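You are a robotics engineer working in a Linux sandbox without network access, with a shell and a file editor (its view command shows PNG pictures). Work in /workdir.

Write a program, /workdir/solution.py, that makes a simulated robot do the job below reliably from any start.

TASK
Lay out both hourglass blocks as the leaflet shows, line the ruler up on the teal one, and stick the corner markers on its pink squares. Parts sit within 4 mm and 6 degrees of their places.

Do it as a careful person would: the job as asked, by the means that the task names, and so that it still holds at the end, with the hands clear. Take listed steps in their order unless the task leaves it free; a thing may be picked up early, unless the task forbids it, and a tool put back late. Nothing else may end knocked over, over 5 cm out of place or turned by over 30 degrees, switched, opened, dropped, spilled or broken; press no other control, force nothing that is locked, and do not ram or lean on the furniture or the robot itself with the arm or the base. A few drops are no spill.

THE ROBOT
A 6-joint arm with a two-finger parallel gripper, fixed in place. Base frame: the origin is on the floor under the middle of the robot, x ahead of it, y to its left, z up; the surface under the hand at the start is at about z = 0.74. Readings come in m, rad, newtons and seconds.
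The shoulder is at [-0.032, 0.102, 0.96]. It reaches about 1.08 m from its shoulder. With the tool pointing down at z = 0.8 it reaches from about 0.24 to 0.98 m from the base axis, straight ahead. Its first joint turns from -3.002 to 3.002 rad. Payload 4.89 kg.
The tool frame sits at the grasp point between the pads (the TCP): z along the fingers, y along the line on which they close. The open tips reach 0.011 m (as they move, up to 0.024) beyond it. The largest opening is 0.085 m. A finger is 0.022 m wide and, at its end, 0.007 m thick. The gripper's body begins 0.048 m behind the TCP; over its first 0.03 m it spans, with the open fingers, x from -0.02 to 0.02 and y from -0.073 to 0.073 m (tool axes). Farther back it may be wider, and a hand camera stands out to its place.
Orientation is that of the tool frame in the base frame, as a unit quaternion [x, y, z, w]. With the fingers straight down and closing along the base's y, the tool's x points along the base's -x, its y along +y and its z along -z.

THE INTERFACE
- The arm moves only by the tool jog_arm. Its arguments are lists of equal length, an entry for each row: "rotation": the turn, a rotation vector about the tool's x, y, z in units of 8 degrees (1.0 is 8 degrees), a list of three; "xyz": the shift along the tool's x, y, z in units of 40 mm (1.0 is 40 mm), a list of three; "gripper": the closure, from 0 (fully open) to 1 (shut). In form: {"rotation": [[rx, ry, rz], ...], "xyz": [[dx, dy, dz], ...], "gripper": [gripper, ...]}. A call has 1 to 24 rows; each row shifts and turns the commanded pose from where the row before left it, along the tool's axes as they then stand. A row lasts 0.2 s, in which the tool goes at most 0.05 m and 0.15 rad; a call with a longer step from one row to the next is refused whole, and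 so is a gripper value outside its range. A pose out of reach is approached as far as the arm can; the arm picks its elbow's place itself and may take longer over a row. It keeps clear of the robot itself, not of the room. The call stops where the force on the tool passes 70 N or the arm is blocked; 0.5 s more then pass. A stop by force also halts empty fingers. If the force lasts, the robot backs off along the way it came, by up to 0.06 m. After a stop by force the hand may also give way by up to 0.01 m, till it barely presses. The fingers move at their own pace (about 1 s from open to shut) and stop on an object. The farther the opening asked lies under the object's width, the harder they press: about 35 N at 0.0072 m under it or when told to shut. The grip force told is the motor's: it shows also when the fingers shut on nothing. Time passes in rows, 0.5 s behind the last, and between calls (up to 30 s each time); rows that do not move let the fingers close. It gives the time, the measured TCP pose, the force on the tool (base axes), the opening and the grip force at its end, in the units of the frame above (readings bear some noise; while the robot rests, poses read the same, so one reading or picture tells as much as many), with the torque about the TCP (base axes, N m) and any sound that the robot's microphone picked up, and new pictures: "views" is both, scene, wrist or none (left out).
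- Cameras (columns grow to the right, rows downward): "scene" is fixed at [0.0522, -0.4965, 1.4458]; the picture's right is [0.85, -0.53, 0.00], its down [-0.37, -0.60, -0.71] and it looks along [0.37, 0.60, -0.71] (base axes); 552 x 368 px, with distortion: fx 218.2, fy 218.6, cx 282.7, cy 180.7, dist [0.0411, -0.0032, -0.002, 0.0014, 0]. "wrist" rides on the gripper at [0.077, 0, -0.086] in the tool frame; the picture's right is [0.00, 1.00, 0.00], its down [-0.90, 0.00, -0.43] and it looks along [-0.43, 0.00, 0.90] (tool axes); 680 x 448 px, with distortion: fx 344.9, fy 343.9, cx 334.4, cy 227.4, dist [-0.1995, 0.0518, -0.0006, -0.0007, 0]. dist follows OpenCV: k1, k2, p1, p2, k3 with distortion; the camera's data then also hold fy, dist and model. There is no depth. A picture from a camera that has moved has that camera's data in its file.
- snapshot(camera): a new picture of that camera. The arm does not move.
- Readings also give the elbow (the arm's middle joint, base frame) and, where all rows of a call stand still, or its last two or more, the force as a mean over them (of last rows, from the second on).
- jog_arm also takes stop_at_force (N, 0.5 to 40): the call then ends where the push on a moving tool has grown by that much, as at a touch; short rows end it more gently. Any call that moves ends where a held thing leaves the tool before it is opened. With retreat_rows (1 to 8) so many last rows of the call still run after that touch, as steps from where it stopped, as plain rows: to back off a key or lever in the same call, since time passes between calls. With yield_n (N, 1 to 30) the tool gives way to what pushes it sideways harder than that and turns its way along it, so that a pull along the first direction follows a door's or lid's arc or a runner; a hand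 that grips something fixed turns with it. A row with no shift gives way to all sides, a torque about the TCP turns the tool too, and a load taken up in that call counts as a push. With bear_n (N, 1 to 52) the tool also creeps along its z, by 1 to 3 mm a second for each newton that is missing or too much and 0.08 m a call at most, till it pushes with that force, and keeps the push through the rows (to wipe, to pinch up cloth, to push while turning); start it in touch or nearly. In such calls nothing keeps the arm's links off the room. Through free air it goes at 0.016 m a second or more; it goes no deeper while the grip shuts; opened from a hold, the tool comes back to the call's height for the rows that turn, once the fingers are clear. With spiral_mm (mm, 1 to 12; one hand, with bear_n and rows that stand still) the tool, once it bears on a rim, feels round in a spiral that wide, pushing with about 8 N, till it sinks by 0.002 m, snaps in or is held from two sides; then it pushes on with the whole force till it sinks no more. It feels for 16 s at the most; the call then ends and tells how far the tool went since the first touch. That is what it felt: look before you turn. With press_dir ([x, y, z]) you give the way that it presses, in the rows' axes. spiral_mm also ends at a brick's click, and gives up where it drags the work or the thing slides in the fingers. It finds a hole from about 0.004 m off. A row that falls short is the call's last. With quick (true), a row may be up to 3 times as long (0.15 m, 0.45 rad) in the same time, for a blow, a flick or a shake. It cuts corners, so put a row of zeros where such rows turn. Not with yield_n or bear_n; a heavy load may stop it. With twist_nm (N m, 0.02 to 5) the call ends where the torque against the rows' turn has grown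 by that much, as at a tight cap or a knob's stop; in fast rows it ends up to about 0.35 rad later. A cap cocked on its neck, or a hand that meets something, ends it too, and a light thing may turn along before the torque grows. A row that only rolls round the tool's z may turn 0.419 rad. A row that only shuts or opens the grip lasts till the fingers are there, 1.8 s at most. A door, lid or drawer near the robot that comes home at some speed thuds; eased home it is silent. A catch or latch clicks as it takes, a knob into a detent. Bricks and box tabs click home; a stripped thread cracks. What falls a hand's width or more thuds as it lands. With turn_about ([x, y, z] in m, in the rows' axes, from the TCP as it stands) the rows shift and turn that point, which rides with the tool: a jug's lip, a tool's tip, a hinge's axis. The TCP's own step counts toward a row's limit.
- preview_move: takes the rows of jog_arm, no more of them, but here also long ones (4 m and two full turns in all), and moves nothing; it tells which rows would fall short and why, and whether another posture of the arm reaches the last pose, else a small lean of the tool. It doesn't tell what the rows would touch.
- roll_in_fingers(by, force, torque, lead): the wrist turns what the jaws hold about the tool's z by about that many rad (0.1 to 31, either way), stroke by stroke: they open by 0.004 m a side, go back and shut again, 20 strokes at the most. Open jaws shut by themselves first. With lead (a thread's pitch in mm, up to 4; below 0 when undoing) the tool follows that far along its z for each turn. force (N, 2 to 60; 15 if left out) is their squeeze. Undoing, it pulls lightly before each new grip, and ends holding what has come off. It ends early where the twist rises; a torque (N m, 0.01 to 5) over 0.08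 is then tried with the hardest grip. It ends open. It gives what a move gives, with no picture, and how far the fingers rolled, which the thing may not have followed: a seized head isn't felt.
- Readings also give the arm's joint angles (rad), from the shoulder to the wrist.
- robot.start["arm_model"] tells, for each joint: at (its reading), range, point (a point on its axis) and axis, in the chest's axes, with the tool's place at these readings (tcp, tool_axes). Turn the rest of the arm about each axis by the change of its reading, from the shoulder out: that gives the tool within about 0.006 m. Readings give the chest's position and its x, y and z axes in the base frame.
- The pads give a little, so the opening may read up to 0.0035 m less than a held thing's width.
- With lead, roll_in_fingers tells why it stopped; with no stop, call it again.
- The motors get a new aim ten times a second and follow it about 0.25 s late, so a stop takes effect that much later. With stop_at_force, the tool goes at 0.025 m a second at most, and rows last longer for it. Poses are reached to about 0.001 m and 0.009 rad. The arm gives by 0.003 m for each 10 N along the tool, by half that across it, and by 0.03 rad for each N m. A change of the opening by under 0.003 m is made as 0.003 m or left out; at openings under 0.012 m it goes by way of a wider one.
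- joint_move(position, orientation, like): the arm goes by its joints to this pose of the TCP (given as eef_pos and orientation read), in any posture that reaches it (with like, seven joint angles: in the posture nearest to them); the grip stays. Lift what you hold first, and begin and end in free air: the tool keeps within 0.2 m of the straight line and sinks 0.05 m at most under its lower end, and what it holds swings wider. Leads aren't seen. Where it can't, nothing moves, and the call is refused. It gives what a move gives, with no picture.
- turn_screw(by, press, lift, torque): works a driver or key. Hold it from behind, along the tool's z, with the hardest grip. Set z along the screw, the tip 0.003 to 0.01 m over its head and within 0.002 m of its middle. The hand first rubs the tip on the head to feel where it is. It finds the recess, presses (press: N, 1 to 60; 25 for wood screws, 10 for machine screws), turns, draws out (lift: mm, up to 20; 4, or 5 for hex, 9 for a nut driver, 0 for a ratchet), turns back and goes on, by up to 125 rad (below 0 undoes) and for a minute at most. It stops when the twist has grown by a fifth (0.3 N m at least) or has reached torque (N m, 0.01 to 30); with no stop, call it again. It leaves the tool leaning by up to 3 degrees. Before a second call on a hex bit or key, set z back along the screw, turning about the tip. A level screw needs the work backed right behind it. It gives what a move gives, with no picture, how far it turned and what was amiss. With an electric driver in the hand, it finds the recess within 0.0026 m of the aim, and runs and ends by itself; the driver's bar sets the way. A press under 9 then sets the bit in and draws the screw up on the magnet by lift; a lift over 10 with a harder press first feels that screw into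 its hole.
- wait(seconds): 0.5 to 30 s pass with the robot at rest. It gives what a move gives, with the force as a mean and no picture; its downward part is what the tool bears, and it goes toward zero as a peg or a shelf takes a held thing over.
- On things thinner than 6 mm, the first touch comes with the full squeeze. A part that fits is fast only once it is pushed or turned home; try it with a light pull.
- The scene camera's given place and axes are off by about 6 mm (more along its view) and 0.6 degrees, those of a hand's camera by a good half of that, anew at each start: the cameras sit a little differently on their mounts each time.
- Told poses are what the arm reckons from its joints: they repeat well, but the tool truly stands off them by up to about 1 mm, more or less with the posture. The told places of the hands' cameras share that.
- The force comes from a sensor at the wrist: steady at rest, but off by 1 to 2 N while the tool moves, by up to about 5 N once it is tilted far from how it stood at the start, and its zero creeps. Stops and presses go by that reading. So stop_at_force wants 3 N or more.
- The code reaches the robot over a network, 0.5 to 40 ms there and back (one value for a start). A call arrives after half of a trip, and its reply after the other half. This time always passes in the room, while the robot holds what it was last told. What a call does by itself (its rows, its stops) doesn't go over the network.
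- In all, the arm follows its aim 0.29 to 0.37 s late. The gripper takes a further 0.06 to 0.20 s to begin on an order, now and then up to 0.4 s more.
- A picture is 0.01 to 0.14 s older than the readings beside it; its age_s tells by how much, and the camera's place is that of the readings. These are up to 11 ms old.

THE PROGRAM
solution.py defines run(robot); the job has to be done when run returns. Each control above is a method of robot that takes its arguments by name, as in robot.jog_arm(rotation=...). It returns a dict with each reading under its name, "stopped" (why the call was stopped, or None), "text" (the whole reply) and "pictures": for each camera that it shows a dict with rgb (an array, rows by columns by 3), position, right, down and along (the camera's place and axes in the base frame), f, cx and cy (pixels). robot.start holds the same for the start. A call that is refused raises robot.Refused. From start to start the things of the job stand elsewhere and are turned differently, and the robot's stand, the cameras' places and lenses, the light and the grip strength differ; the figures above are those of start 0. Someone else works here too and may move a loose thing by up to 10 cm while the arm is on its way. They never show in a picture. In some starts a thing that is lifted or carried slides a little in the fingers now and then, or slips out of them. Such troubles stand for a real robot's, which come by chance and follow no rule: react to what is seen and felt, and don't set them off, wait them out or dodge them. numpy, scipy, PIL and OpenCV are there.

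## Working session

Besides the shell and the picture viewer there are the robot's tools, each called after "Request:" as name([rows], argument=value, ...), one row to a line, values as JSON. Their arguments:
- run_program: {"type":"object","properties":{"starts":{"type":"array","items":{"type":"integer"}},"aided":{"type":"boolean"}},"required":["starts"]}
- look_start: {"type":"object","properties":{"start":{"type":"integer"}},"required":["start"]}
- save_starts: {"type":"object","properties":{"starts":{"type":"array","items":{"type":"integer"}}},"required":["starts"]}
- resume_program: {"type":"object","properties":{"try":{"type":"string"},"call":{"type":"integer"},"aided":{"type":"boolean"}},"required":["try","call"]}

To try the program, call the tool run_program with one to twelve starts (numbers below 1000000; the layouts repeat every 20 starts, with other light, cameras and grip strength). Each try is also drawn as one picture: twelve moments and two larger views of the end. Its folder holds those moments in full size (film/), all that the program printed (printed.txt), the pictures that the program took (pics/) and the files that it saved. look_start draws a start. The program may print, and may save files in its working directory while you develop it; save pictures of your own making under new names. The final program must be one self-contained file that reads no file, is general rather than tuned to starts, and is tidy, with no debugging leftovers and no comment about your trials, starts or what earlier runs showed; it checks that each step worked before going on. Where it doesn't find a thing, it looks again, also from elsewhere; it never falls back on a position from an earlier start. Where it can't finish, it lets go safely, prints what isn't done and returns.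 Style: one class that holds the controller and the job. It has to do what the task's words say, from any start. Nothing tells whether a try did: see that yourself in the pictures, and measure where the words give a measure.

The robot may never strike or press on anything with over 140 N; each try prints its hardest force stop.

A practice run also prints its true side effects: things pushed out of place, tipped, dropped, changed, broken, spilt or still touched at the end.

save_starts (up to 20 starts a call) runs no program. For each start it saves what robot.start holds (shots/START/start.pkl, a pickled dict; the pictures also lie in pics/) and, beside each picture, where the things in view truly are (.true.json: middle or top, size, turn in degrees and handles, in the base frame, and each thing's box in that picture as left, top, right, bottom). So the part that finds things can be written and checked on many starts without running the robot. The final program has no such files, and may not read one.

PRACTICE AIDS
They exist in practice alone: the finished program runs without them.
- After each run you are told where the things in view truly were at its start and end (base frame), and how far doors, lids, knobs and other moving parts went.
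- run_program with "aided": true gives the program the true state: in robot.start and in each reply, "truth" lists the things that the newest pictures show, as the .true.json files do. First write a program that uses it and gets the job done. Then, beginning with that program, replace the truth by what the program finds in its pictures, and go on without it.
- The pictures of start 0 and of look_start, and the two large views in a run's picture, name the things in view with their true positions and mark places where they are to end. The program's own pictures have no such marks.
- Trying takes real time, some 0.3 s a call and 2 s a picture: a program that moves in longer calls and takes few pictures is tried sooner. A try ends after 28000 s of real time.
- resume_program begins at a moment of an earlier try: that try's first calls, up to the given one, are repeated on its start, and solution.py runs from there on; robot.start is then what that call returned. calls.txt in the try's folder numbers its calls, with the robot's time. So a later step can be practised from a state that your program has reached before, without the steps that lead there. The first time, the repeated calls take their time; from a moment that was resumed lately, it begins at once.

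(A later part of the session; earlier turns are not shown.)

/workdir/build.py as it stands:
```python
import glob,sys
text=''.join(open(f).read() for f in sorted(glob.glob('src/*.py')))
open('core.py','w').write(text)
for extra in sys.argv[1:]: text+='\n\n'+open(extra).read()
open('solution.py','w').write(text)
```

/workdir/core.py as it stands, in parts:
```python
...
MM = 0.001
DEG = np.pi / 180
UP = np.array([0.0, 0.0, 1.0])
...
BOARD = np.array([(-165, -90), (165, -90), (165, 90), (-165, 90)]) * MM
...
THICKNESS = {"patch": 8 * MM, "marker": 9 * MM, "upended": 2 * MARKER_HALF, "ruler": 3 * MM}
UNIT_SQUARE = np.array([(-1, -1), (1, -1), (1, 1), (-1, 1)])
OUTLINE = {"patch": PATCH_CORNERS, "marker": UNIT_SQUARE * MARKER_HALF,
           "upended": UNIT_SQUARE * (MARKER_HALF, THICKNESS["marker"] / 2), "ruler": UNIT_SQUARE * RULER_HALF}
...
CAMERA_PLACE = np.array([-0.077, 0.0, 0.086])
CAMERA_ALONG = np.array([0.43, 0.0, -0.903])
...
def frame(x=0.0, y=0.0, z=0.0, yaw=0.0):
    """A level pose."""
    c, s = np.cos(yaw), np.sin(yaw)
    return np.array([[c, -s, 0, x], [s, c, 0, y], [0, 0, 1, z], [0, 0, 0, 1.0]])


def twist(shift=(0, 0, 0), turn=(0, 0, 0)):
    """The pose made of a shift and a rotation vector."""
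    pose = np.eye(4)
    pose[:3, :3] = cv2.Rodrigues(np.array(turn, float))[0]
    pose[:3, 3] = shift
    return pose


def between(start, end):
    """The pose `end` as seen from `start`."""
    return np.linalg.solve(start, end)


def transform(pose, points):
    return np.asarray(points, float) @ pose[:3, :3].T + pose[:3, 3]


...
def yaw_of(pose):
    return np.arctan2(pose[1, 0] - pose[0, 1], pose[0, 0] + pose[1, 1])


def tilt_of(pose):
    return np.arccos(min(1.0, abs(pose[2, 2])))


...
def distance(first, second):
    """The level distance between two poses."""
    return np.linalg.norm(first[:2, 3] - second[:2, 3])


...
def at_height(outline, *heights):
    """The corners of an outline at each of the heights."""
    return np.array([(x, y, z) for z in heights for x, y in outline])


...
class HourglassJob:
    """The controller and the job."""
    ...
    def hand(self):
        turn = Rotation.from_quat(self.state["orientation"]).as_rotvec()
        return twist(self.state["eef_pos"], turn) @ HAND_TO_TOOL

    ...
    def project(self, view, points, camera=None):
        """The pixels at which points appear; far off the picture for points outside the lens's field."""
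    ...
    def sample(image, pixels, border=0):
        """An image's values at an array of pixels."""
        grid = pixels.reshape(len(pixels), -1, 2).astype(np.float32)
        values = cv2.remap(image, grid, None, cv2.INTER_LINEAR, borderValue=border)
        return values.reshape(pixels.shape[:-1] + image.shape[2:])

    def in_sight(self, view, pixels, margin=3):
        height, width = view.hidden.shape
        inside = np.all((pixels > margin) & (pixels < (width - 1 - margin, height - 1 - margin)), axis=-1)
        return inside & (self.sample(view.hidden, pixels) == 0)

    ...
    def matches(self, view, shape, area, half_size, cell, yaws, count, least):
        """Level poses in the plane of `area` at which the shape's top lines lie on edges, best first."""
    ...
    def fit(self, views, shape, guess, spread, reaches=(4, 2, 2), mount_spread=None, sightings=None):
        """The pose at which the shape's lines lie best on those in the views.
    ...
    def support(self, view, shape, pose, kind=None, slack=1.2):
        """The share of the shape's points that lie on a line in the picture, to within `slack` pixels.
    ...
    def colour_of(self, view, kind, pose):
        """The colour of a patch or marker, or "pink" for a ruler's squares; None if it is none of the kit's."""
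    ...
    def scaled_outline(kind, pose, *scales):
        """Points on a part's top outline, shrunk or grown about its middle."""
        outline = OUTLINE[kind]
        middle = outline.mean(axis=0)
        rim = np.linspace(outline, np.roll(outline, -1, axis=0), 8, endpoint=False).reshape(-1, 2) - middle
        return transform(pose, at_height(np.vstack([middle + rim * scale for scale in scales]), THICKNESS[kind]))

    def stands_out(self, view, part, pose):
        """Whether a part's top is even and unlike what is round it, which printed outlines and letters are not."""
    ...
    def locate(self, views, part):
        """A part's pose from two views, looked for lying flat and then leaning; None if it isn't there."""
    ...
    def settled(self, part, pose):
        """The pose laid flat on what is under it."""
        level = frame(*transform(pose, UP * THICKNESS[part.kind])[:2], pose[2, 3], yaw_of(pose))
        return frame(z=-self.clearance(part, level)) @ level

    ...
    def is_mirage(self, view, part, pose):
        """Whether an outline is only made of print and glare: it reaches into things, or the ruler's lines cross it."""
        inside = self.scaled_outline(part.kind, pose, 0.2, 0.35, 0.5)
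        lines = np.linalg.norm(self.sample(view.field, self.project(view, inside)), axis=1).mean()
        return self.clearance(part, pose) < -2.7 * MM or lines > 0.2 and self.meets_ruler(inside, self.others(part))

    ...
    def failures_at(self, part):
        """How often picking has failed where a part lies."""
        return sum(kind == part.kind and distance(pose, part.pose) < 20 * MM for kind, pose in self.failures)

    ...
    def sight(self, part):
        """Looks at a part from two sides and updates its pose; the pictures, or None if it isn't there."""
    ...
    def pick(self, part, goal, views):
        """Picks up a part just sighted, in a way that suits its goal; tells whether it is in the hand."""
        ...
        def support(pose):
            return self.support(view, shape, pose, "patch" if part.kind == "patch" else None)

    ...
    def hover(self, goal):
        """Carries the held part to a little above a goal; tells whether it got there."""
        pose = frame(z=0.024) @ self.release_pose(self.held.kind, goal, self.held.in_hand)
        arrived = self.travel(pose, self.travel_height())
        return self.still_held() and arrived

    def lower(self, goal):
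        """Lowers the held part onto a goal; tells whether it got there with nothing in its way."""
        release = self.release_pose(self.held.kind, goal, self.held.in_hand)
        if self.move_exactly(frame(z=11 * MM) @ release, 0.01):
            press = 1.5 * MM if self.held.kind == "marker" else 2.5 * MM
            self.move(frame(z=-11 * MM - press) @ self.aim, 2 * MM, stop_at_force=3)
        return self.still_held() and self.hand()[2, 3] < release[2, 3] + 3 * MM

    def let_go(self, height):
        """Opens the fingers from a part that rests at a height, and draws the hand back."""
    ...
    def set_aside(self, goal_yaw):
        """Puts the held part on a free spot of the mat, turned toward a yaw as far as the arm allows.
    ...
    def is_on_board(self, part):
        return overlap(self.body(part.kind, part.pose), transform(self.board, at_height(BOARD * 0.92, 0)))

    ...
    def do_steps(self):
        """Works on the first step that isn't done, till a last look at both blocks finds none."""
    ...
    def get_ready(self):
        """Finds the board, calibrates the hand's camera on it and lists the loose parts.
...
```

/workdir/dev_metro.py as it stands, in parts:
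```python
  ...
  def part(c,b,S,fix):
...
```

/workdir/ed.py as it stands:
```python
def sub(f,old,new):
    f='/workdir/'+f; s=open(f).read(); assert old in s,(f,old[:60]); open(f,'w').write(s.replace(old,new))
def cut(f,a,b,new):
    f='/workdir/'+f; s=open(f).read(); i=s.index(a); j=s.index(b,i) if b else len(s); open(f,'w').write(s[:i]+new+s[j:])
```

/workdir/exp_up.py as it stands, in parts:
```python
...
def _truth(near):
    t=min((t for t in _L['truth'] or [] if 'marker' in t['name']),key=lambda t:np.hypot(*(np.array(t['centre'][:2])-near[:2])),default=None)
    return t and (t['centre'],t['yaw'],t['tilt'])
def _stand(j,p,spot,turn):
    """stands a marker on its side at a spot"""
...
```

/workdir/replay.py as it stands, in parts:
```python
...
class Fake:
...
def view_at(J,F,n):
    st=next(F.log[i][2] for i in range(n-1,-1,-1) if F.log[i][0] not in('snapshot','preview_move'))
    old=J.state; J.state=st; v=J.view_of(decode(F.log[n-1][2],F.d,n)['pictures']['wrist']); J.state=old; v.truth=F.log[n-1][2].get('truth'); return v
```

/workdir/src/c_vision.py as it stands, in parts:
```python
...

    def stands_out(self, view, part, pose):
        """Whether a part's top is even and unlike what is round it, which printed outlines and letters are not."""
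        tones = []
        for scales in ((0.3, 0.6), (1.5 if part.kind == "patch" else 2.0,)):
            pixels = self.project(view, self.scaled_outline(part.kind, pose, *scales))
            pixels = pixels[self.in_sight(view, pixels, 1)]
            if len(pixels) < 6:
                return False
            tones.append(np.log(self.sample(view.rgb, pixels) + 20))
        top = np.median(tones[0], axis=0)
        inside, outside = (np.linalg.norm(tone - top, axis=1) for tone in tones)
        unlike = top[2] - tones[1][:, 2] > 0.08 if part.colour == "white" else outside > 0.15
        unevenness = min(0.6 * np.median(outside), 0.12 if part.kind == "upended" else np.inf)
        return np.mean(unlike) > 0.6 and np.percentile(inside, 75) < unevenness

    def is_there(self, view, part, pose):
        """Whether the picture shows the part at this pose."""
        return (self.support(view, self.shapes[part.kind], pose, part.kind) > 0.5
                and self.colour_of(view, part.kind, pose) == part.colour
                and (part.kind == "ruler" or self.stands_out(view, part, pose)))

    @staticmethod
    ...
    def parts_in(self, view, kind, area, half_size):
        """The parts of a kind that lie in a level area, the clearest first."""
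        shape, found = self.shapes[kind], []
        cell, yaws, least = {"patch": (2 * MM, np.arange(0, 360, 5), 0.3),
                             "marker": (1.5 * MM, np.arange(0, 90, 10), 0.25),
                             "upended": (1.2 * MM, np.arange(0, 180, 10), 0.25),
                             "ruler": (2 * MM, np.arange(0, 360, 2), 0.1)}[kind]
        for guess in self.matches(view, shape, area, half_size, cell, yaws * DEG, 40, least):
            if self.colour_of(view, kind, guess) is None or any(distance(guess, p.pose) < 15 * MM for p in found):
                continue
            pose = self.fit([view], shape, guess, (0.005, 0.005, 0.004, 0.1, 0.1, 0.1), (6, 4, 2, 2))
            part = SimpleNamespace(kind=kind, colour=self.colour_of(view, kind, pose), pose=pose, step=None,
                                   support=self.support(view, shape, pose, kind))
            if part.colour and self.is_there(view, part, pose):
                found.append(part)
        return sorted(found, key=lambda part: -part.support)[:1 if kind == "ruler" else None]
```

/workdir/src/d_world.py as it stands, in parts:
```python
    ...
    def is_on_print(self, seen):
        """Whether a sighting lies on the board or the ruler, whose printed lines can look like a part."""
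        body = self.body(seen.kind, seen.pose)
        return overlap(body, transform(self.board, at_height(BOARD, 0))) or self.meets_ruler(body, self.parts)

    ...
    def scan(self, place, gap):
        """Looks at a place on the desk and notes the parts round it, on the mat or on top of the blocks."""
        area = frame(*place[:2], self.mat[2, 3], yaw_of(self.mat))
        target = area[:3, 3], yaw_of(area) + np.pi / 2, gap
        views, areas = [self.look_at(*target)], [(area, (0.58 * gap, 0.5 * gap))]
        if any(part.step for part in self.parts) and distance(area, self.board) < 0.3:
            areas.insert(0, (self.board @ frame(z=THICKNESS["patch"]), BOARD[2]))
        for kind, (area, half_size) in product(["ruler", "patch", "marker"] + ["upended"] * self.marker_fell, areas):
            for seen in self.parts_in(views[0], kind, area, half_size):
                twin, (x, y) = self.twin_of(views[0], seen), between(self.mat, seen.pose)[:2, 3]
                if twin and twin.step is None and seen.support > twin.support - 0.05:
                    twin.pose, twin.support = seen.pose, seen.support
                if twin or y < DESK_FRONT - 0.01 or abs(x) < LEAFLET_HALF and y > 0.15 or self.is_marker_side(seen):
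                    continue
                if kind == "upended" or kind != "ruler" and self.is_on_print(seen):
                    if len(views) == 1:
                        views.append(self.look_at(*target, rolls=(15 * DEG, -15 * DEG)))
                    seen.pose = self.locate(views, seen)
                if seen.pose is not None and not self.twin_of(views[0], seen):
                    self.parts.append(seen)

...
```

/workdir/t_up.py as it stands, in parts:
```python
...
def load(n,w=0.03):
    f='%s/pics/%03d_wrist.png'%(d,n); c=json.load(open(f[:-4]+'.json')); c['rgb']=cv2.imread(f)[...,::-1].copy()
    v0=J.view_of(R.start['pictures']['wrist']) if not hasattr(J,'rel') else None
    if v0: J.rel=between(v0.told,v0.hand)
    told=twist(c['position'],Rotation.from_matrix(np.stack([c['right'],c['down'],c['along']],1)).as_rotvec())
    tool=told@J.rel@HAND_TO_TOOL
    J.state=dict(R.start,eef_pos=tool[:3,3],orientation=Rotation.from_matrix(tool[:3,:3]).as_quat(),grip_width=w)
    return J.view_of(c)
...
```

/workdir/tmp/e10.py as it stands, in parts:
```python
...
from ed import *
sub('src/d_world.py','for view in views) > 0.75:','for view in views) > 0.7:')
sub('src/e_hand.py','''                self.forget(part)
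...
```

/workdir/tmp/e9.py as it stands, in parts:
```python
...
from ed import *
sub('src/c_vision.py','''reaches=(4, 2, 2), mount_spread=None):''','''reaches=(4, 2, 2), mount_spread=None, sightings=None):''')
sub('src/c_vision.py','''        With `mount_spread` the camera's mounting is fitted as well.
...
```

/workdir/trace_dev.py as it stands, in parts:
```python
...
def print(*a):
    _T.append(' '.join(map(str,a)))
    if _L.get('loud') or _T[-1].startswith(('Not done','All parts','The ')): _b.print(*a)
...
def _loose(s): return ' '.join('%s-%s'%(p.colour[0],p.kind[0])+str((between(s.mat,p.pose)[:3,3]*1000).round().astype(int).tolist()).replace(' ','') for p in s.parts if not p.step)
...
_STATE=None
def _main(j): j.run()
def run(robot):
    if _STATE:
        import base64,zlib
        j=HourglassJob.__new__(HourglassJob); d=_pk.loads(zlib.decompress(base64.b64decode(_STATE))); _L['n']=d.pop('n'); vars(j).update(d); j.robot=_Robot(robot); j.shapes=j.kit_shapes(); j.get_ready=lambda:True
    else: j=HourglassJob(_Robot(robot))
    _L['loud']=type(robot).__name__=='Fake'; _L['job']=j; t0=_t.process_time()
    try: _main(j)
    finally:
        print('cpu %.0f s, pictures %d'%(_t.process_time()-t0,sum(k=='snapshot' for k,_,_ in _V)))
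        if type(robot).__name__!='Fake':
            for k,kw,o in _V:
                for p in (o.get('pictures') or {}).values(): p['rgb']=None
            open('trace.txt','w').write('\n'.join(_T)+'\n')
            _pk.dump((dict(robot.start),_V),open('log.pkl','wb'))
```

```bash
cd /workdir && nproc && cat > t_ww.py <<'E'
"""offline: white markers lying on white patches (run 036)"""
import sys,pickle,glob
from replay import Fake,view_at
from core import *
def setup(d):
    F=Fake(d); J=HourglassJob(F); n0,out,J.mount,J.board,J.mat,parts=pickle.load(open(d+'/ww.pkl','rb'))
    J.parts=[SimpleNamespace(kind=k,colour=c,pose=p,step=st,support=1) for (k,c,p),st in zip(parts,J.steps)]
    S=[i+1 for i in range(n0,len(F.log)) if F.log[i][0]=='snapshot']; V=[view_at(J,F,s) for s in S]
    T=[]
    for g in out:
        t=min((t for v in V for t in v.truth or [] if 'marker' in t['name']),key=lambda t:np.hypot(*(np.array(t['centre'][:2])-g[:2,3])))
        T.append(frame(*t['centre'][:2],g[2,3],t['yaw']*DEG))
    return J,V,T
def one(d):
    J,V,T=setup(d); area=J.board@frame(z=0.008); L=[]; C=[]
    for v,n in ((V[0],0),(V[2],2),(V[4],4),(V[6],6)):
        G=J.matches(v,J.shapes['marker'],area,BOARD[2],1.5*MM,np.arange(0,90,10)*DEG,400,0.1); s=''
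        for t in T:
            i=next((i for i,g in enumerate(G) if distance(g,t)<0.005),None)
            pose=J.fit([v],J.shapes['marker'],t if i is None else G[i],(0.005,0.005,0.004,0.1,0.1,0.1),(6,4,2,2)); part=SimpleNamespace(kind='marker',colour='white',pose=pose,step=None)
            s+=' | rank %4s sup %.2f out %d loc %d'%(i,J.support(v,J.shapes['marker'],pose,'marker'),J.stands_out(v,part,pose),J.locate([v,V[n+1]],part) is not None)
        L.append(d[-9:]+s)
    s=''
    for k,t in enumerate(T):
        r=J.locate(V[8+2*k:10+2*k],SimpleNamespace(kind='marker',colour='white',pose=t,step=None)); s+=' %s'%(r is not None and round(distance(r,t)*1000,1))
        for v,h in ((V[2],24),(V[8+2*k],40)):
            x,y=J.project(v,t[:3,3]+UP*0.009).round().astype(int); im=cv2.copyMakeBorder(v.rgb[...,::-1].astype(np.uint8),*[50]*4,0)
            C.append(cv2.resize(im[y+50-h:y+50+h,x+50-h:x+50+h],(190,190),interpolation=cv2.INTER_CUBIC))
    return '\n'.join(L)+'\n   close'+s,np.hstack(C)
if __name__=='__main__':
    from multiprocessing import Pool
    cv2.setNumThreads(1)
    R=Pool(6).map(one,sorted(glob.glob('runs/036_start*')))
    print('\n'.join(r[0] for r in R)); cv2.imwrite('tmp/a.png',np.vstack([r[1] for r in R]))
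E
python3 build.py; timeout 570 python3 t_ww.py
```

```text
2
36_start1 | rank    5 sup 1.00 out 0 loc 0 | rank    4 sup 0.87 out 0 loc 0 | rank    3 sup 0.93 out 1 loc 0
36_start1 | rank    5 sup 1.00 out 0 loc 0 | rank    4 sup 1.00 out 0 loc 0 | rank    2 sup 0.67 out 1 loc 1
36_start1 | rank None sup 0.00 out 0 loc 0 | rank    4 sup 1.00 out 0 loc 0 | rank    2 sup 1.00 out 1 loc 1
36_start1 | rank    6 sup 1.00 out 0 loc 0 | rank    4 sup 0.93 out 0 loc 0 | rank    2 sup 1.00 out 0 loc 1
   close False False 0.8
_start101 | rank    6 sup 1.00 out 0 loc 0 | rank    4 sup 1.00 out 0 loc 0 | rank    5 sup 1.00 out 1 loc 1
_start101 | rank    5 sup 1.00 out 0 loc 0 | rank    4 sup 1.00 out 0 loc 0 | rank    3 sup 1.00 out 1 loc 1
_start101 | rank None sup 0.00 out 0 loc 0 | rank    5 sup 1.00 out 0 loc 0 | rank    3 sup 1.00 out 1 loc 1
_start101 | rank    6 sup 0.87 out 0 loc 0 | rank    4 sup 0.80 out 0 loc 0 | rank    8 sup 0.20 out 1 loc 0
   close False False 1.7
_start104 | rank   10 sup 0.47 out 0 loc 0 | rank    7 sup 1.00 out 0 loc 0 | rank    3 sup 1.00 out 0 loc 0
_start104 | rank    5 sup 1.00 out 0 loc 0 | rank    4 sup 1.00 out 0 loc 0 | rank    2 sup 1.00 out 1 loc 1
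_start104 | rank None sup 0.00 out 0 loc 0 | rank    5 sup 1.00 out 0 loc 0 | rank    3 sup 1.00 out 1 loc 1
_start104 | rank    7 sup 0.53 out 0 loc 0 | rank    4 sup 0.93 out 0 loc 0 | rank   12 sup 0.00 out 0 loc 0
   close False False False
6_start18 | rank    7 sup 0.00 out 0 loc 0 | rank    3 sup 1.00 out 0 loc 0 | rank   10 sup 1.00 out 1 loc 1
6_start18 | rank    5 sup 1.00 out 0 loc 0 | rank    4 sup 1.00 out 0 loc 0 | rank    2 sup 0.47 out 1 loc 1
6_start18 | rank None sup 0.00 out 0 loc 0 | rank    4 sup 1.00 out 0 loc 0 | rank    3 sup 1.00 out 1 loc 1
6_start18 | rank   10 sup 0.47 out 0 loc 0 | rank    9 sup 0.73 out 0 loc 0 | rank   12 sup 0.00 out 1 loc 1
   close False False False
36_start2 | rank    3 sup 0.60 out 0 loc 0 | rank    7 sup 1.00 out 0 loc 0 | rank   11 sup 0.87 out 1 loc 1
36_start2 | rank    4 sup 1.00 out 0 loc 0 | rank    5 sup 1.00 out 0 loc 0 | rank    3 sup 0.93 out 1 loc 0
36_start2 | rank None sup 0.00 out 0 loc 0 | rank    5 sup 1.00 out 0 loc 0 | rank    2 sup 0.53 out 1 loc 1
36_start2 | rank    4 sup 1.00 out 0 loc 0 | rank    5 sup 0.87 out 0 loc 0 | rank   34 sup 0.20 out 1 loc 0
   close False False 0.7
36_start7 | rank    4 sup 1.00 out 0 loc 0 | rank    3 sup 1.00 out 0 loc 0 | rank   17 sup 0.93 out 1 loc 1
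36_start7 | rank    5 sup 1.00 out 0 loc 0 | rank    4 sup 1.00 out 0 loc 0 | rank    3 sup 1.00 out 1 loc 0
36_start7 | rank None sup 0.00 out 0 loc 0 | rank    5 sup 1.00 out 0 loc 0 | rank    3 sup 1.00 out 1 loc 1
36_start7 | rank    6 sup 0.93 out 0 loc 0 | rank    4 sup 1.00 out 0 loc 0 | rank   28 sup 0.00 out 1 loc 0
   close False False 0.5
```

View /workdir/tmp/a.png

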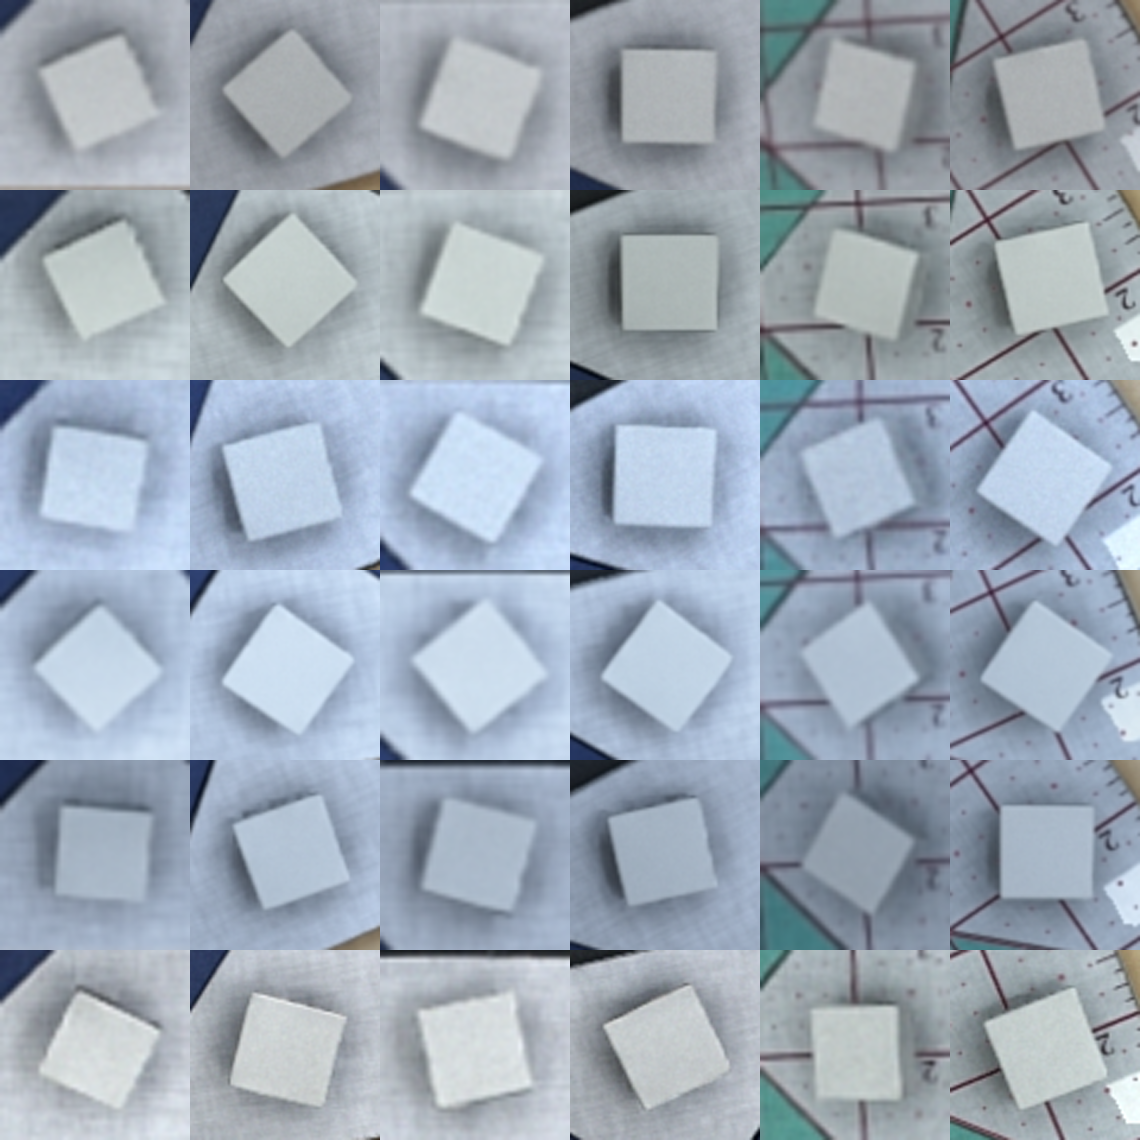

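```bash
cd /workdir && cat > t_ww2.py <<'E'
from t_ww import *
from replay import path
def feats(J,v,kind,pose):
    def tone(P):
        px=J.project(v,P); px=px[J.in_sight(v,px,1)]
        return np.log(J.sample(v.rgb,px)+20) if len(px)>5 else None
    ins=tone(J.scaled_outline(kind,pose,0.3,0.6))
    if ins is None: return None
    top=np.median(ins,0); r=[np.percentile(np.linalg.norm(ins-top,axis=1),75)]
    for m in (1.5,2.5):
        half=OUTLINE[kind][2]; o=UNIT_SQUARE*(half+m*MM)
        rim=np.linspace(o,np.roll(o,-1,0),8,endpoint=False).reshape(-1,2); t=tone(transform(pose,at_height(rim,THICKNESS[kind])))
        if t is None: return None
        dk=(top-t).mean(1); r+=[np.percentile(dk,20),np.percentile(dk,40)]
    return r
def cands(J,v,kind,T,tag):
    R=[]; area=J.board@frame(z=0.008)
    for i,g in enumerate(J.matches(v,J.shapes[kind],area,BOARD[2],1.5*MM if kind=='marker' else 1.2*MM,np.arange(0,90 if kind=='marker' else 180,10)*DEG,100 if kind!='marker' else 40,0.25)):
        if J.colour_of(v,kind,g) is None: continue
        pose=J.fit([v],J.shapes[kind],g,(0.005,0.005,0.004,0.1,0.1,0.1),(6,4,2,2)); sup=J.support(v,J.shapes[kind],pose,kind)
        if sup<=0.5 or J.colour_of(v,kind,pose)!='white': continue
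        f=feats(J,v,kind,pose); part=SimpleNamespace(kind=kind,colour='white',pose=pose,step=None)
        dmin=min(distance(pose,t) for t in T)
        if f and not 0.006<dmin<0.018: R.append([tag,dmin<0.006,J.stands_out(v,part,pose),J.is_mirage(v,part,J.settled(part,pose)),i,sup,*f])
    return R
def one(d):
    J,V,T=setup(d); R=[]
    for v in V: R+=cands(J,v,'marker',T,0)+[r for r in cands(J,v,'upended',T,1) if not r[1]]
    return R
def two(a):
    d,n,P=a; F=Fake(d); J=HourglassJob(F); J.mount,J.board,J.mat,parts=pickle.load(open('tmp/w_%s.pkl'%d.split('start')[1],'rb'))
    J.parts=[SimpleNamespace(kind=k,colour=c,pose=p,step=s or None,support=1) for k,c,p,s in parts]; R=[]
    for s in [i+1 for i in range(n-8,n+130) if F.log[i][0]=='snapshot']:
        v=view_at(J,F,s)
        if distance(v.hand,J.board)<0.2: R+=[r for r in cands(J,v,'upended',[frame(*P)],1) if r[1]]
    return R
if __name__=='__main__':
    from multiprocessing import Pool
    cv2.setNumThreads(1); P=Pool(2)
    R=np.array(sum(P.map(one,sorted(glob.glob('runs/036_start*')))+P.map(two,[('runs/035_start6',399,(.541,.280)),('runs/035_start10',438,(.647,.386))]),[]),float)
    np.save('tmp/ww.npy',R); np.set_printoptions(suppress=True,precision=3,linewidth=150)
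    print('cols: out mirage rank sup even | m1.5 p20 p40 | m2.5 p20 p40')
    for k in (0,1):
        for t in (1,0):
            X=R[(R[:,0]==k)&(R[:,1]==t)][:,2:]; print('kind',k,'true',t,len(X),'accepted now',X[:,0].sum()); print(np.percentile(X,[2,10,50,90,98],axis=0))
E
timeout 575 python3 t_ww2.py
```

```text
cols: out mirage rank sup even | m1.5 p20 p40 | m2.5 p20 p40
kind 0 true 1 175 accepted now 56.0
[[ 0.     0.     0.     0.565  0.006 -0.055  0.072 -0.066  0.06 ]
 [ 0.     0.     1.     0.8    0.008  0.055  0.097  0.047  0.085]
 [ 0.     0.     4.     1.     0.015  0.126  0.19   0.097  0.156]
 [ 1.     0.     9.     1.     0.025  0.213  0.275  0.187  0.251]
 [ 1.     0.    14.56   1.     0.035  0.238  0.307  0.212  0.283]]
kind 0 true 0 145 accepted now 49.0
[[ 0.     0.     2.88   0.533  0.021 -0.637 -0.47  -0.627 -0.458]
 [ 0.     0.     4.     0.533  0.028 -0.488 -0.185 -0.345 -0.152]
 [ 0.     0.    13.     0.733  0.056 -0.029  0.06  -0.038  0.007]
 [ 1.     1.    33.     1.     0.243  0.187  0.291  0.165  0.263]
 [ 1.     1.    37.12   1.     0.471  0.416  0.59   0.322  0.629]]
kind 1 true 1 31 accepted now 6.0
[[ 0.     0.     0.     0.64   0.008 -0.495 -0.402 -0.476 -0.416]
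 [ 0.     0.     1.     0.857  0.011 -0.444 -0.365 -0.463 -0.373]
 [ 0.     0.    14.     1.     0.017  0.076  0.126  0.07   0.107]
 [ 1.     0.    50.     1.     0.038  0.137  0.198  0.131  0.163]
 [ 1.     0.    61.4    1.     0.065  0.181  0.221  0.144  0.187]]
kind 1 true 0 455 accepted now 143.0
[[ 0.     0.     0.     0.533  0.02  -0.759 -0.597 -0.755 -0.614]
 [ 0.     0.     5.     0.533  0.028 -0.586 -0.31  -0.582 -0.322]
 [ 0.     0.    40.     0.714  0.078 -0.004  0.097 -0.01   0.083]
 [ 1.     1.    82.6    1.     0.738  0.281  0.596  0.35   0.596]
 [ 1.     1.    96.     1.     1.102  0.727  0.789  0.693  0.771]]
```

```bash
cd /workdir && python3 - <<'E'
import numpy as np
R=np.load('tmp/ww.npy')
for k in (0,1):
  for name,c in (('m1.5 p20>.05',8-1),):
    for ev in (0.04,0.05,0.07):
      for col,th in ((7,0.04),(7,0.06),(8,0.07),(8,0.09),(9,0.04),(10,0.07)):
        X=R[R[:,0]==k]; new=(X[:,6]<ev)&(X[:,col]>th); old=X[:,2]>0; T=X[:,1]>0
        print(k,ev,col,th,'true %d/%d'%(((new|old)&T).sum(),T.sum()),'false old %d new +%d (not mirage +%d)'%((old&~T).sum(),(new&~old&~T).sum(),(new&~old&~T&(X[:,3]==0)).sum()))
E
```

```text
0 0.04 7 0.04 true 174/175 false old 49 new +2 (not mirage +2)
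0 0.04 7 0.06 true 160/175 false old 49 new +2 (not mirage +2)
0 0.04 8 0.07 true 174/175 false old 49 new +3 (not mirage +3)
0 0.04 8 0.09 true 165/175 false old 49 new +3 (not mirage +3)
0 0.04 9 0.04 true 169/175 false old 49 new +0 (not mirage +0)
0 0.04 10 0.07 true 166/175 false old 49 new +1 (not mirage +1)
0 0.05 7 0.04 true 174/175 false old 49 new +5 (not mirage +5)
0 0.05 7 0.06 true 160/175 false old 49 new +2 (not mirage +2)
0 0.05 8 0.07 true 174/175 false old 49 new +7 (not mirage +7)
0 0.05 8 0.09 true 165/175 false old 49 new +7 (not mirage +7)
0 0.05 9 0.04 true 169/175 false old 49 new +0 (not mirage +0)
0 0.05 10 0.07 true 166/175 false old 49 new +1 (not mirage +1)
0 0.07 7 0.04 true 174/175 false old 49 new +11 (not mirage +11)
0 0.07 7 0.06 true 160/175 false old 49 new +7 (not mirage +7)
0 0.07 8 0.07 true 174/175 false old 49 new +19 (not mirage +19)
0 0.07 8 0.09 true 165/175 false old 49 new +19 (not mirage +19)
0 0.07 9 0.04 true 169/175 false old 49 new +0 (not mirage +0)
0 0.07 10 0.07 true 166/175 false old 49 new +2 (not mirage +2)
1 0.04 7 0.04 true 25/31 false old 143 new +18 (not mirage +11)
1 0.04 7 0.06 true 24/31 false old 143 new +17 (not mirage +10)
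1 0.04 8 0.07 true 26/31 false old 143 new +28 (not mirage +15)
1 0.04 8 0.09 true 26/31 false old 143 new +23 (not mirage +14)
1 0.04 9 0.04 true 24/31 false old 143 new +5 (not mirage +1)
1 0.04 10 0.07 true 26/31 false old 143 new +12 (not mirage +5)
1 0.05 7 0.04 true 25/31 false old 143 new +18 (not mirage +11)
1 0.05 7 0.06 true 24/31 false old 143 new +17 (not mirage +10)
1 0.05 8 0.07 true 26/31 false old 143 new +28 (not mirage +15)
1 0.05 8 0.09 true 26/31 false old 143 new +23 (not mirage +14)
1 0.05 9 0.04 true 24/31 false old 143 new +5 (not mirage +1)
1 0.05 10 0.07 true 26/31 false old 143 new +13 (not mirage +6)
1 0.07 7 0.04 true 25/31 false old 143 new +19 (not mirage +12)
1 0.07 7 0.06 true 24/31 false old 143 new +18 (not mirage +11)
1 0.07 8 0.07 true 26/31 false old 143 new +31 (not mirage +17)
1 0.07 8 0.09 true 26/31 false old 143 new +26 (not mirage +16)
1 0.07 9 0.04 true 24/31 false old 143 new +5 (not mirage +1)
1 0.07 10 0.07 true 26/31 false old 143 new +15 (not mirage +6)
```

```bash
cd /workdir && python3 - <<'E'
from ed import sub,cut
cut('src/c_vision.py','    def stands_out(self','    def is_there(self','''    def stands_out(self, view, part, pose):
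        """Whether a part's top is even and unlike what is round it, which printed outlines and letters are not.

        A marker on something white is told only by the shadow close round it.
        """
        tones = []
        for scales in ((0.3, 0.6), (1.25,), (1.5 if part.kind == "patch" else 2.0,)):
            pixels = self.project(view, self.scaled_outline(part.kind, pose, *scales))
            pixels = pixels[self.in_sight(view, pixels, 1)]
            if len(pixels) < 6:
                return False
            tones.append(np.log(self.sample(view.rgb, pixels) + 20))
        inside, close, outside = (np.median(tones[0], axis=0) - tone for tone in tones)
        unevenness, contrast = np.percentile(np.linalg.norm(inside, axis=1), 75), np.linalg.norm(outside, axis=1)
        if part.kind != "patch" and unevenness < 0.06 and np.mean(close.mean(axis=1) > 0.04) > 0.8:
            return True
        unlike = outside[:, 2] > 0.08 if part.colour == "white" else contrast > 0.15
        most_unevenness = min(0.6 * np.median(contrast), 0.12 if part.kind == "upended" else np.inf)
        return np.mean(unlike) > 0.6 and unevenness < most_unevenness

''')
sub('src/c_vision.py','''        cell, yaws, least = {"patch": (2 * MM, np.arange(0, 360, 5), 0.3),
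                             "marker": (1.5 * MM, np.arange(0, 90, 10), 0.25),
                             "upended": (1.2 * MM, np.arange(0, 180, 10), 0.25),
                             "ruler": (2 * MM, np.arange(0, 360, 2), 0.1)}[kind]
        for guess in self.matches(view, shape, area, half_size, cell, yaws * DEG, 40, least):
''','''        cell, yaws, count, least = {"patch": (2 * MM, np.arange(0, 360, 5), 40, 0.3),
                                    "marker": (1.5 * MM, np.arange(0, 90, 10), 40, 0.25),
                                    "upended": (1.2 * MM, np.arange(0, 180, 10), 80, 0.25),
                                    "ruler": (2 * MM, np.arange(0, 360, 2), 40, 0.1)}[kind]
        for guess in self.matches(view, shape, area, half_size, cell, yaws * DEG, count, least):
''')
E
python3 build.py; cat > t_ww3.py <<'E'
from t_ww import *
import time
def scan(J,vs,T):
    it=iter(vs); J.look_at=lambda *a,**k:next(it); J.parts=[p for p in J.parts if p.step]; J.marker_fell=True
    v=vs[0]; s=transform(v.hand,CAMERA_PLACE); ray=v.hand[:3,:3]@transform(twist(turn=(0,10*DEG,0)),CAMERA_ALONG); gap=(s[2]-J.mat[2,3])/-ray[2]
    t=time.process_time(); J.scan(s+ray*gap,gap); L=[p for p in J.parts if not p.step and J.is_on_board(p)]
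    hit=[''.join(p.kind[0] for p in L if distance(p.pose,t)<0.006) or '-' for t in T]
    ghosts=[p.kind[0]+str((between(J.board,p.pose)[:3,3]*1000).round().astype(int).tolist())+'t%.0f'%(tilt_of(p.pose)/DEG) for p in L if min(distance(p.pose,t) for t in T)>=0.006]
    return '%s %s %.0fs'%(' '.join(hit),ghosts,time.process_time()-t)
def one(d):
    J,V,T=setup(d); s=d[-9:]
    for n in (0,2,6): s+=' | '+scan(J,V[n:n+2],T)
    J.parts=[p for p in J.parts if p.step]; s+=' | close'
    for k,t in enumerate(T):
        r=J.locate(V[8+2*k:10+2*k],SimpleNamespace(kind='marker',colour='white',pose=t,step=None)); s+=' %s'%(r is not None and round(distance(r,t)*1000,1))
    return s
def two(a):
    d,n,P,pairs=a; F=Fake(d); J=HourglassJob(F); J.mount,J.board,J.mat,parts=pickle.load(open('tmp/w_%s.pkl'%d.split('start')[1],'rb'))
    J.parts=[SimpleNamespace(kind=k,colour=c,pose=p,step=s or None,support=1) for k,c,p,s in parts]
    return d[-9:]+''.join(' | '+scan(J,[view_at(J,F,i) for i in pr],[frame(*P)]) for pr in pairs)
if __name__=='__main__':
    from multiprocessing import Pool
    cv2.setNumThreads(1); P=Pool(2)
    for r in P.imap(two,[('runs/035_start6',399,(.541,.280),[(396,399),(478,481)]),('runs/035_start10',438,(.647,.386),[(435,438),(515,518)])]): print(r,flush=True)
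    for r in P.imap(one,sorted(glob.glob('runs/036_start*'))): print(r,flush=True)
E
timeout 575 python3 t_ww3.py
```

```text
35_start6 | - ['u[-99, 51, -9]t10'] 5s | - ['m[130, 63, 11]t16', 'u[-16, 0, 0]t0', 'u[-100, 52, -10]t2'] 5s
5_start10 | u [] 4s | - ['m[129, 61, 11]t0', 'u[-51, 0, 8]t0', 'u[-100, 51, -9]t2'] 5s
36_start1 | - - m ['m[-98, 55, -11]t18', 'm[-97, -22, -8]t14'] 6s | m m m [] 5s | - - - ['m[24, 16, -6]t13', 'm[-101, 55, -10]t10', 'm[-98, -20, -7]t1'] 4s | close 0.5 0.3 0.8
_start101 | - - m ['m[-98, -24, -9]t14', 'm[-96, 49, -10]t17'] 7s | m m m [] 5s | - - - [] 11s | close 1.3 0.9 1.7
_start104 | m - m ['m[-93, -24, -7]t13'] 7s | m m m [] 6s | m - - [] 7s | close 0.9 0.6 0.4
6_start18 | m - m ['m[-95, -25, -7]t13'] 7s | m m m [] 6s | - - m [] 7s | close 0.8 0.3 False
36_start2 | - - m ['m[-99, -24, -9]t15', 'm[-99, 53, -11]t18'] 4s | m m - ['m[39, 18, -10]t17'] 4s | m - - [] 5s | close 1.2 0.7 0.7
36_start7 | - - m ['m[-102, -25, -9]t15', 'm[-94, 51, -6]t2'] 7s | m m m [] 3s | - - - ['m[-98, 54, -9]t4'] 6s | close 0.9 0.6 0.5
```

```bash
cd /workdir && python3 - <<'E'
from ed import sub,cut
sub('src/d_world.py','''                if twin and twin.step is None and seen.support > twin.support - 0.05:
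''','''                doubtful = kind == "upended" or kind != "ruler" and self.is_on_print(seen)
                if twin and twin.step is None and not doubtful and seen.support > twin.support - 0.05:
''')
sub('src/d_world.py','''                if kind == "upended" or kind != "ruler" and self.is_on_print(seen):
                    if len''','''                if doubtful:
                    if len''')
sub('src/d_world.py','''        """Looks at a place on the desk and notes the parts round it, on the mat or on top of the blocks."""
''','''        """Looks at a place on the desk and notes the parts round it, on the mat or on top of the blocks.

        What print can mimic counts only if a second view shows it too.
        """
''')
E
python3 build.py; timeout 575 python3 t_ww3.py
```

```text
35_start6 | u [] 5s | u ['m[130, 63, 11]t16', 'u[-16, 0, 0]t0'] 5s
5_start10 | u [] 4s | u ['m[129, 61, 11]t0', 'u[-51, 0, 8]t0'] 5s
36_start1 | m m m [] 6s | m m m [] 4s | m m m [] 4s | close 0.5 0.3 0.8
_start101 | m m m [] 7s | m m m [] 5s | - - - [] 10s | close 1.3 0.9 1.7
_start104 | m m m [] 6s | m m m [] 5s | m - - [] 6s | close 0.9 0.6 0.4
6_start18 | m m m [] 7s | m m m [] 6s | - - m [] 6s | close 0.8 0.3 False
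36_start2 | m m m [] 4s | m m m [] 4s | m - - [] 5s | close 1.2 0.7 0.7
36_start7 | m m m [] 6s | m m m [] 3s | m - - [] 6s | close 0.9 0.6 0.5
```

```bash
cd /workdir && python3 - <<'E'
s=open('exp_up.py').read()
s=s[:s.index('def _main')]+'''
def _main(j):
    j.get_ready(); steps=j.steps; k=int(abs(j.board[1,3])*1e4)
    B=lambda x,y,z,yaw:j.board@frame(x*MM,y*MM,z*MM,yaw*DEG)
    goals=[B(-92+k%7,47,8,k%90),B(-95+k%9,-24,8,(k*3)%90),B((26,95,45)[k%3],(12,45,-22)[k%3],11,(k*7)%90)]
    j.steps=steps[:9]; j.do_steps(); j.steps=steps; out=[]
    for n,g in enumerate(goals):
        for _ in range(3):
            ms=[p for p in j.parts if p.kind=='marker' and not j.is_on_board(p)]
            if not ms: break
            p=min(ms,key=lambda p:j.failures_at(p)-p.support); v=j.sight(p)
            if v and j.pick(p,g,v):
                if (n+k)%2:
                    j.set_aside(yaw_of(j.mat))
                    if _stand(j,p,g[:3,3],(90,-60,120)[n]): j.parts.append(SimpleNamespace(kind='upended',colour='white',pose=g,step=None,support=1)); break
                elif j.hover(g):
                    j.lower(g)
                    if j.held: j.let_go(g[2,3]); break
            while j.unsearched: j.scan(j.unsearched.pop(),0.3)
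    j.parts=[p for p in j.parts if p.step]; j.marker_fell=True; j.failures=[]
    j.scan(transform(j.board,(-0.03,0,0)),0.3); _b.print('#',_L['n'],[_truth(g[:3,3])[2] for g in goals],_loose(j))
    for s in steps: s.tries=8
    j.get_ready=lambda:True; j.run()
'''
open('exp_up2.py','w').write(s)
E
python3 build.py trace_dev.py exp_up2.py
```

```text
(no output)
```

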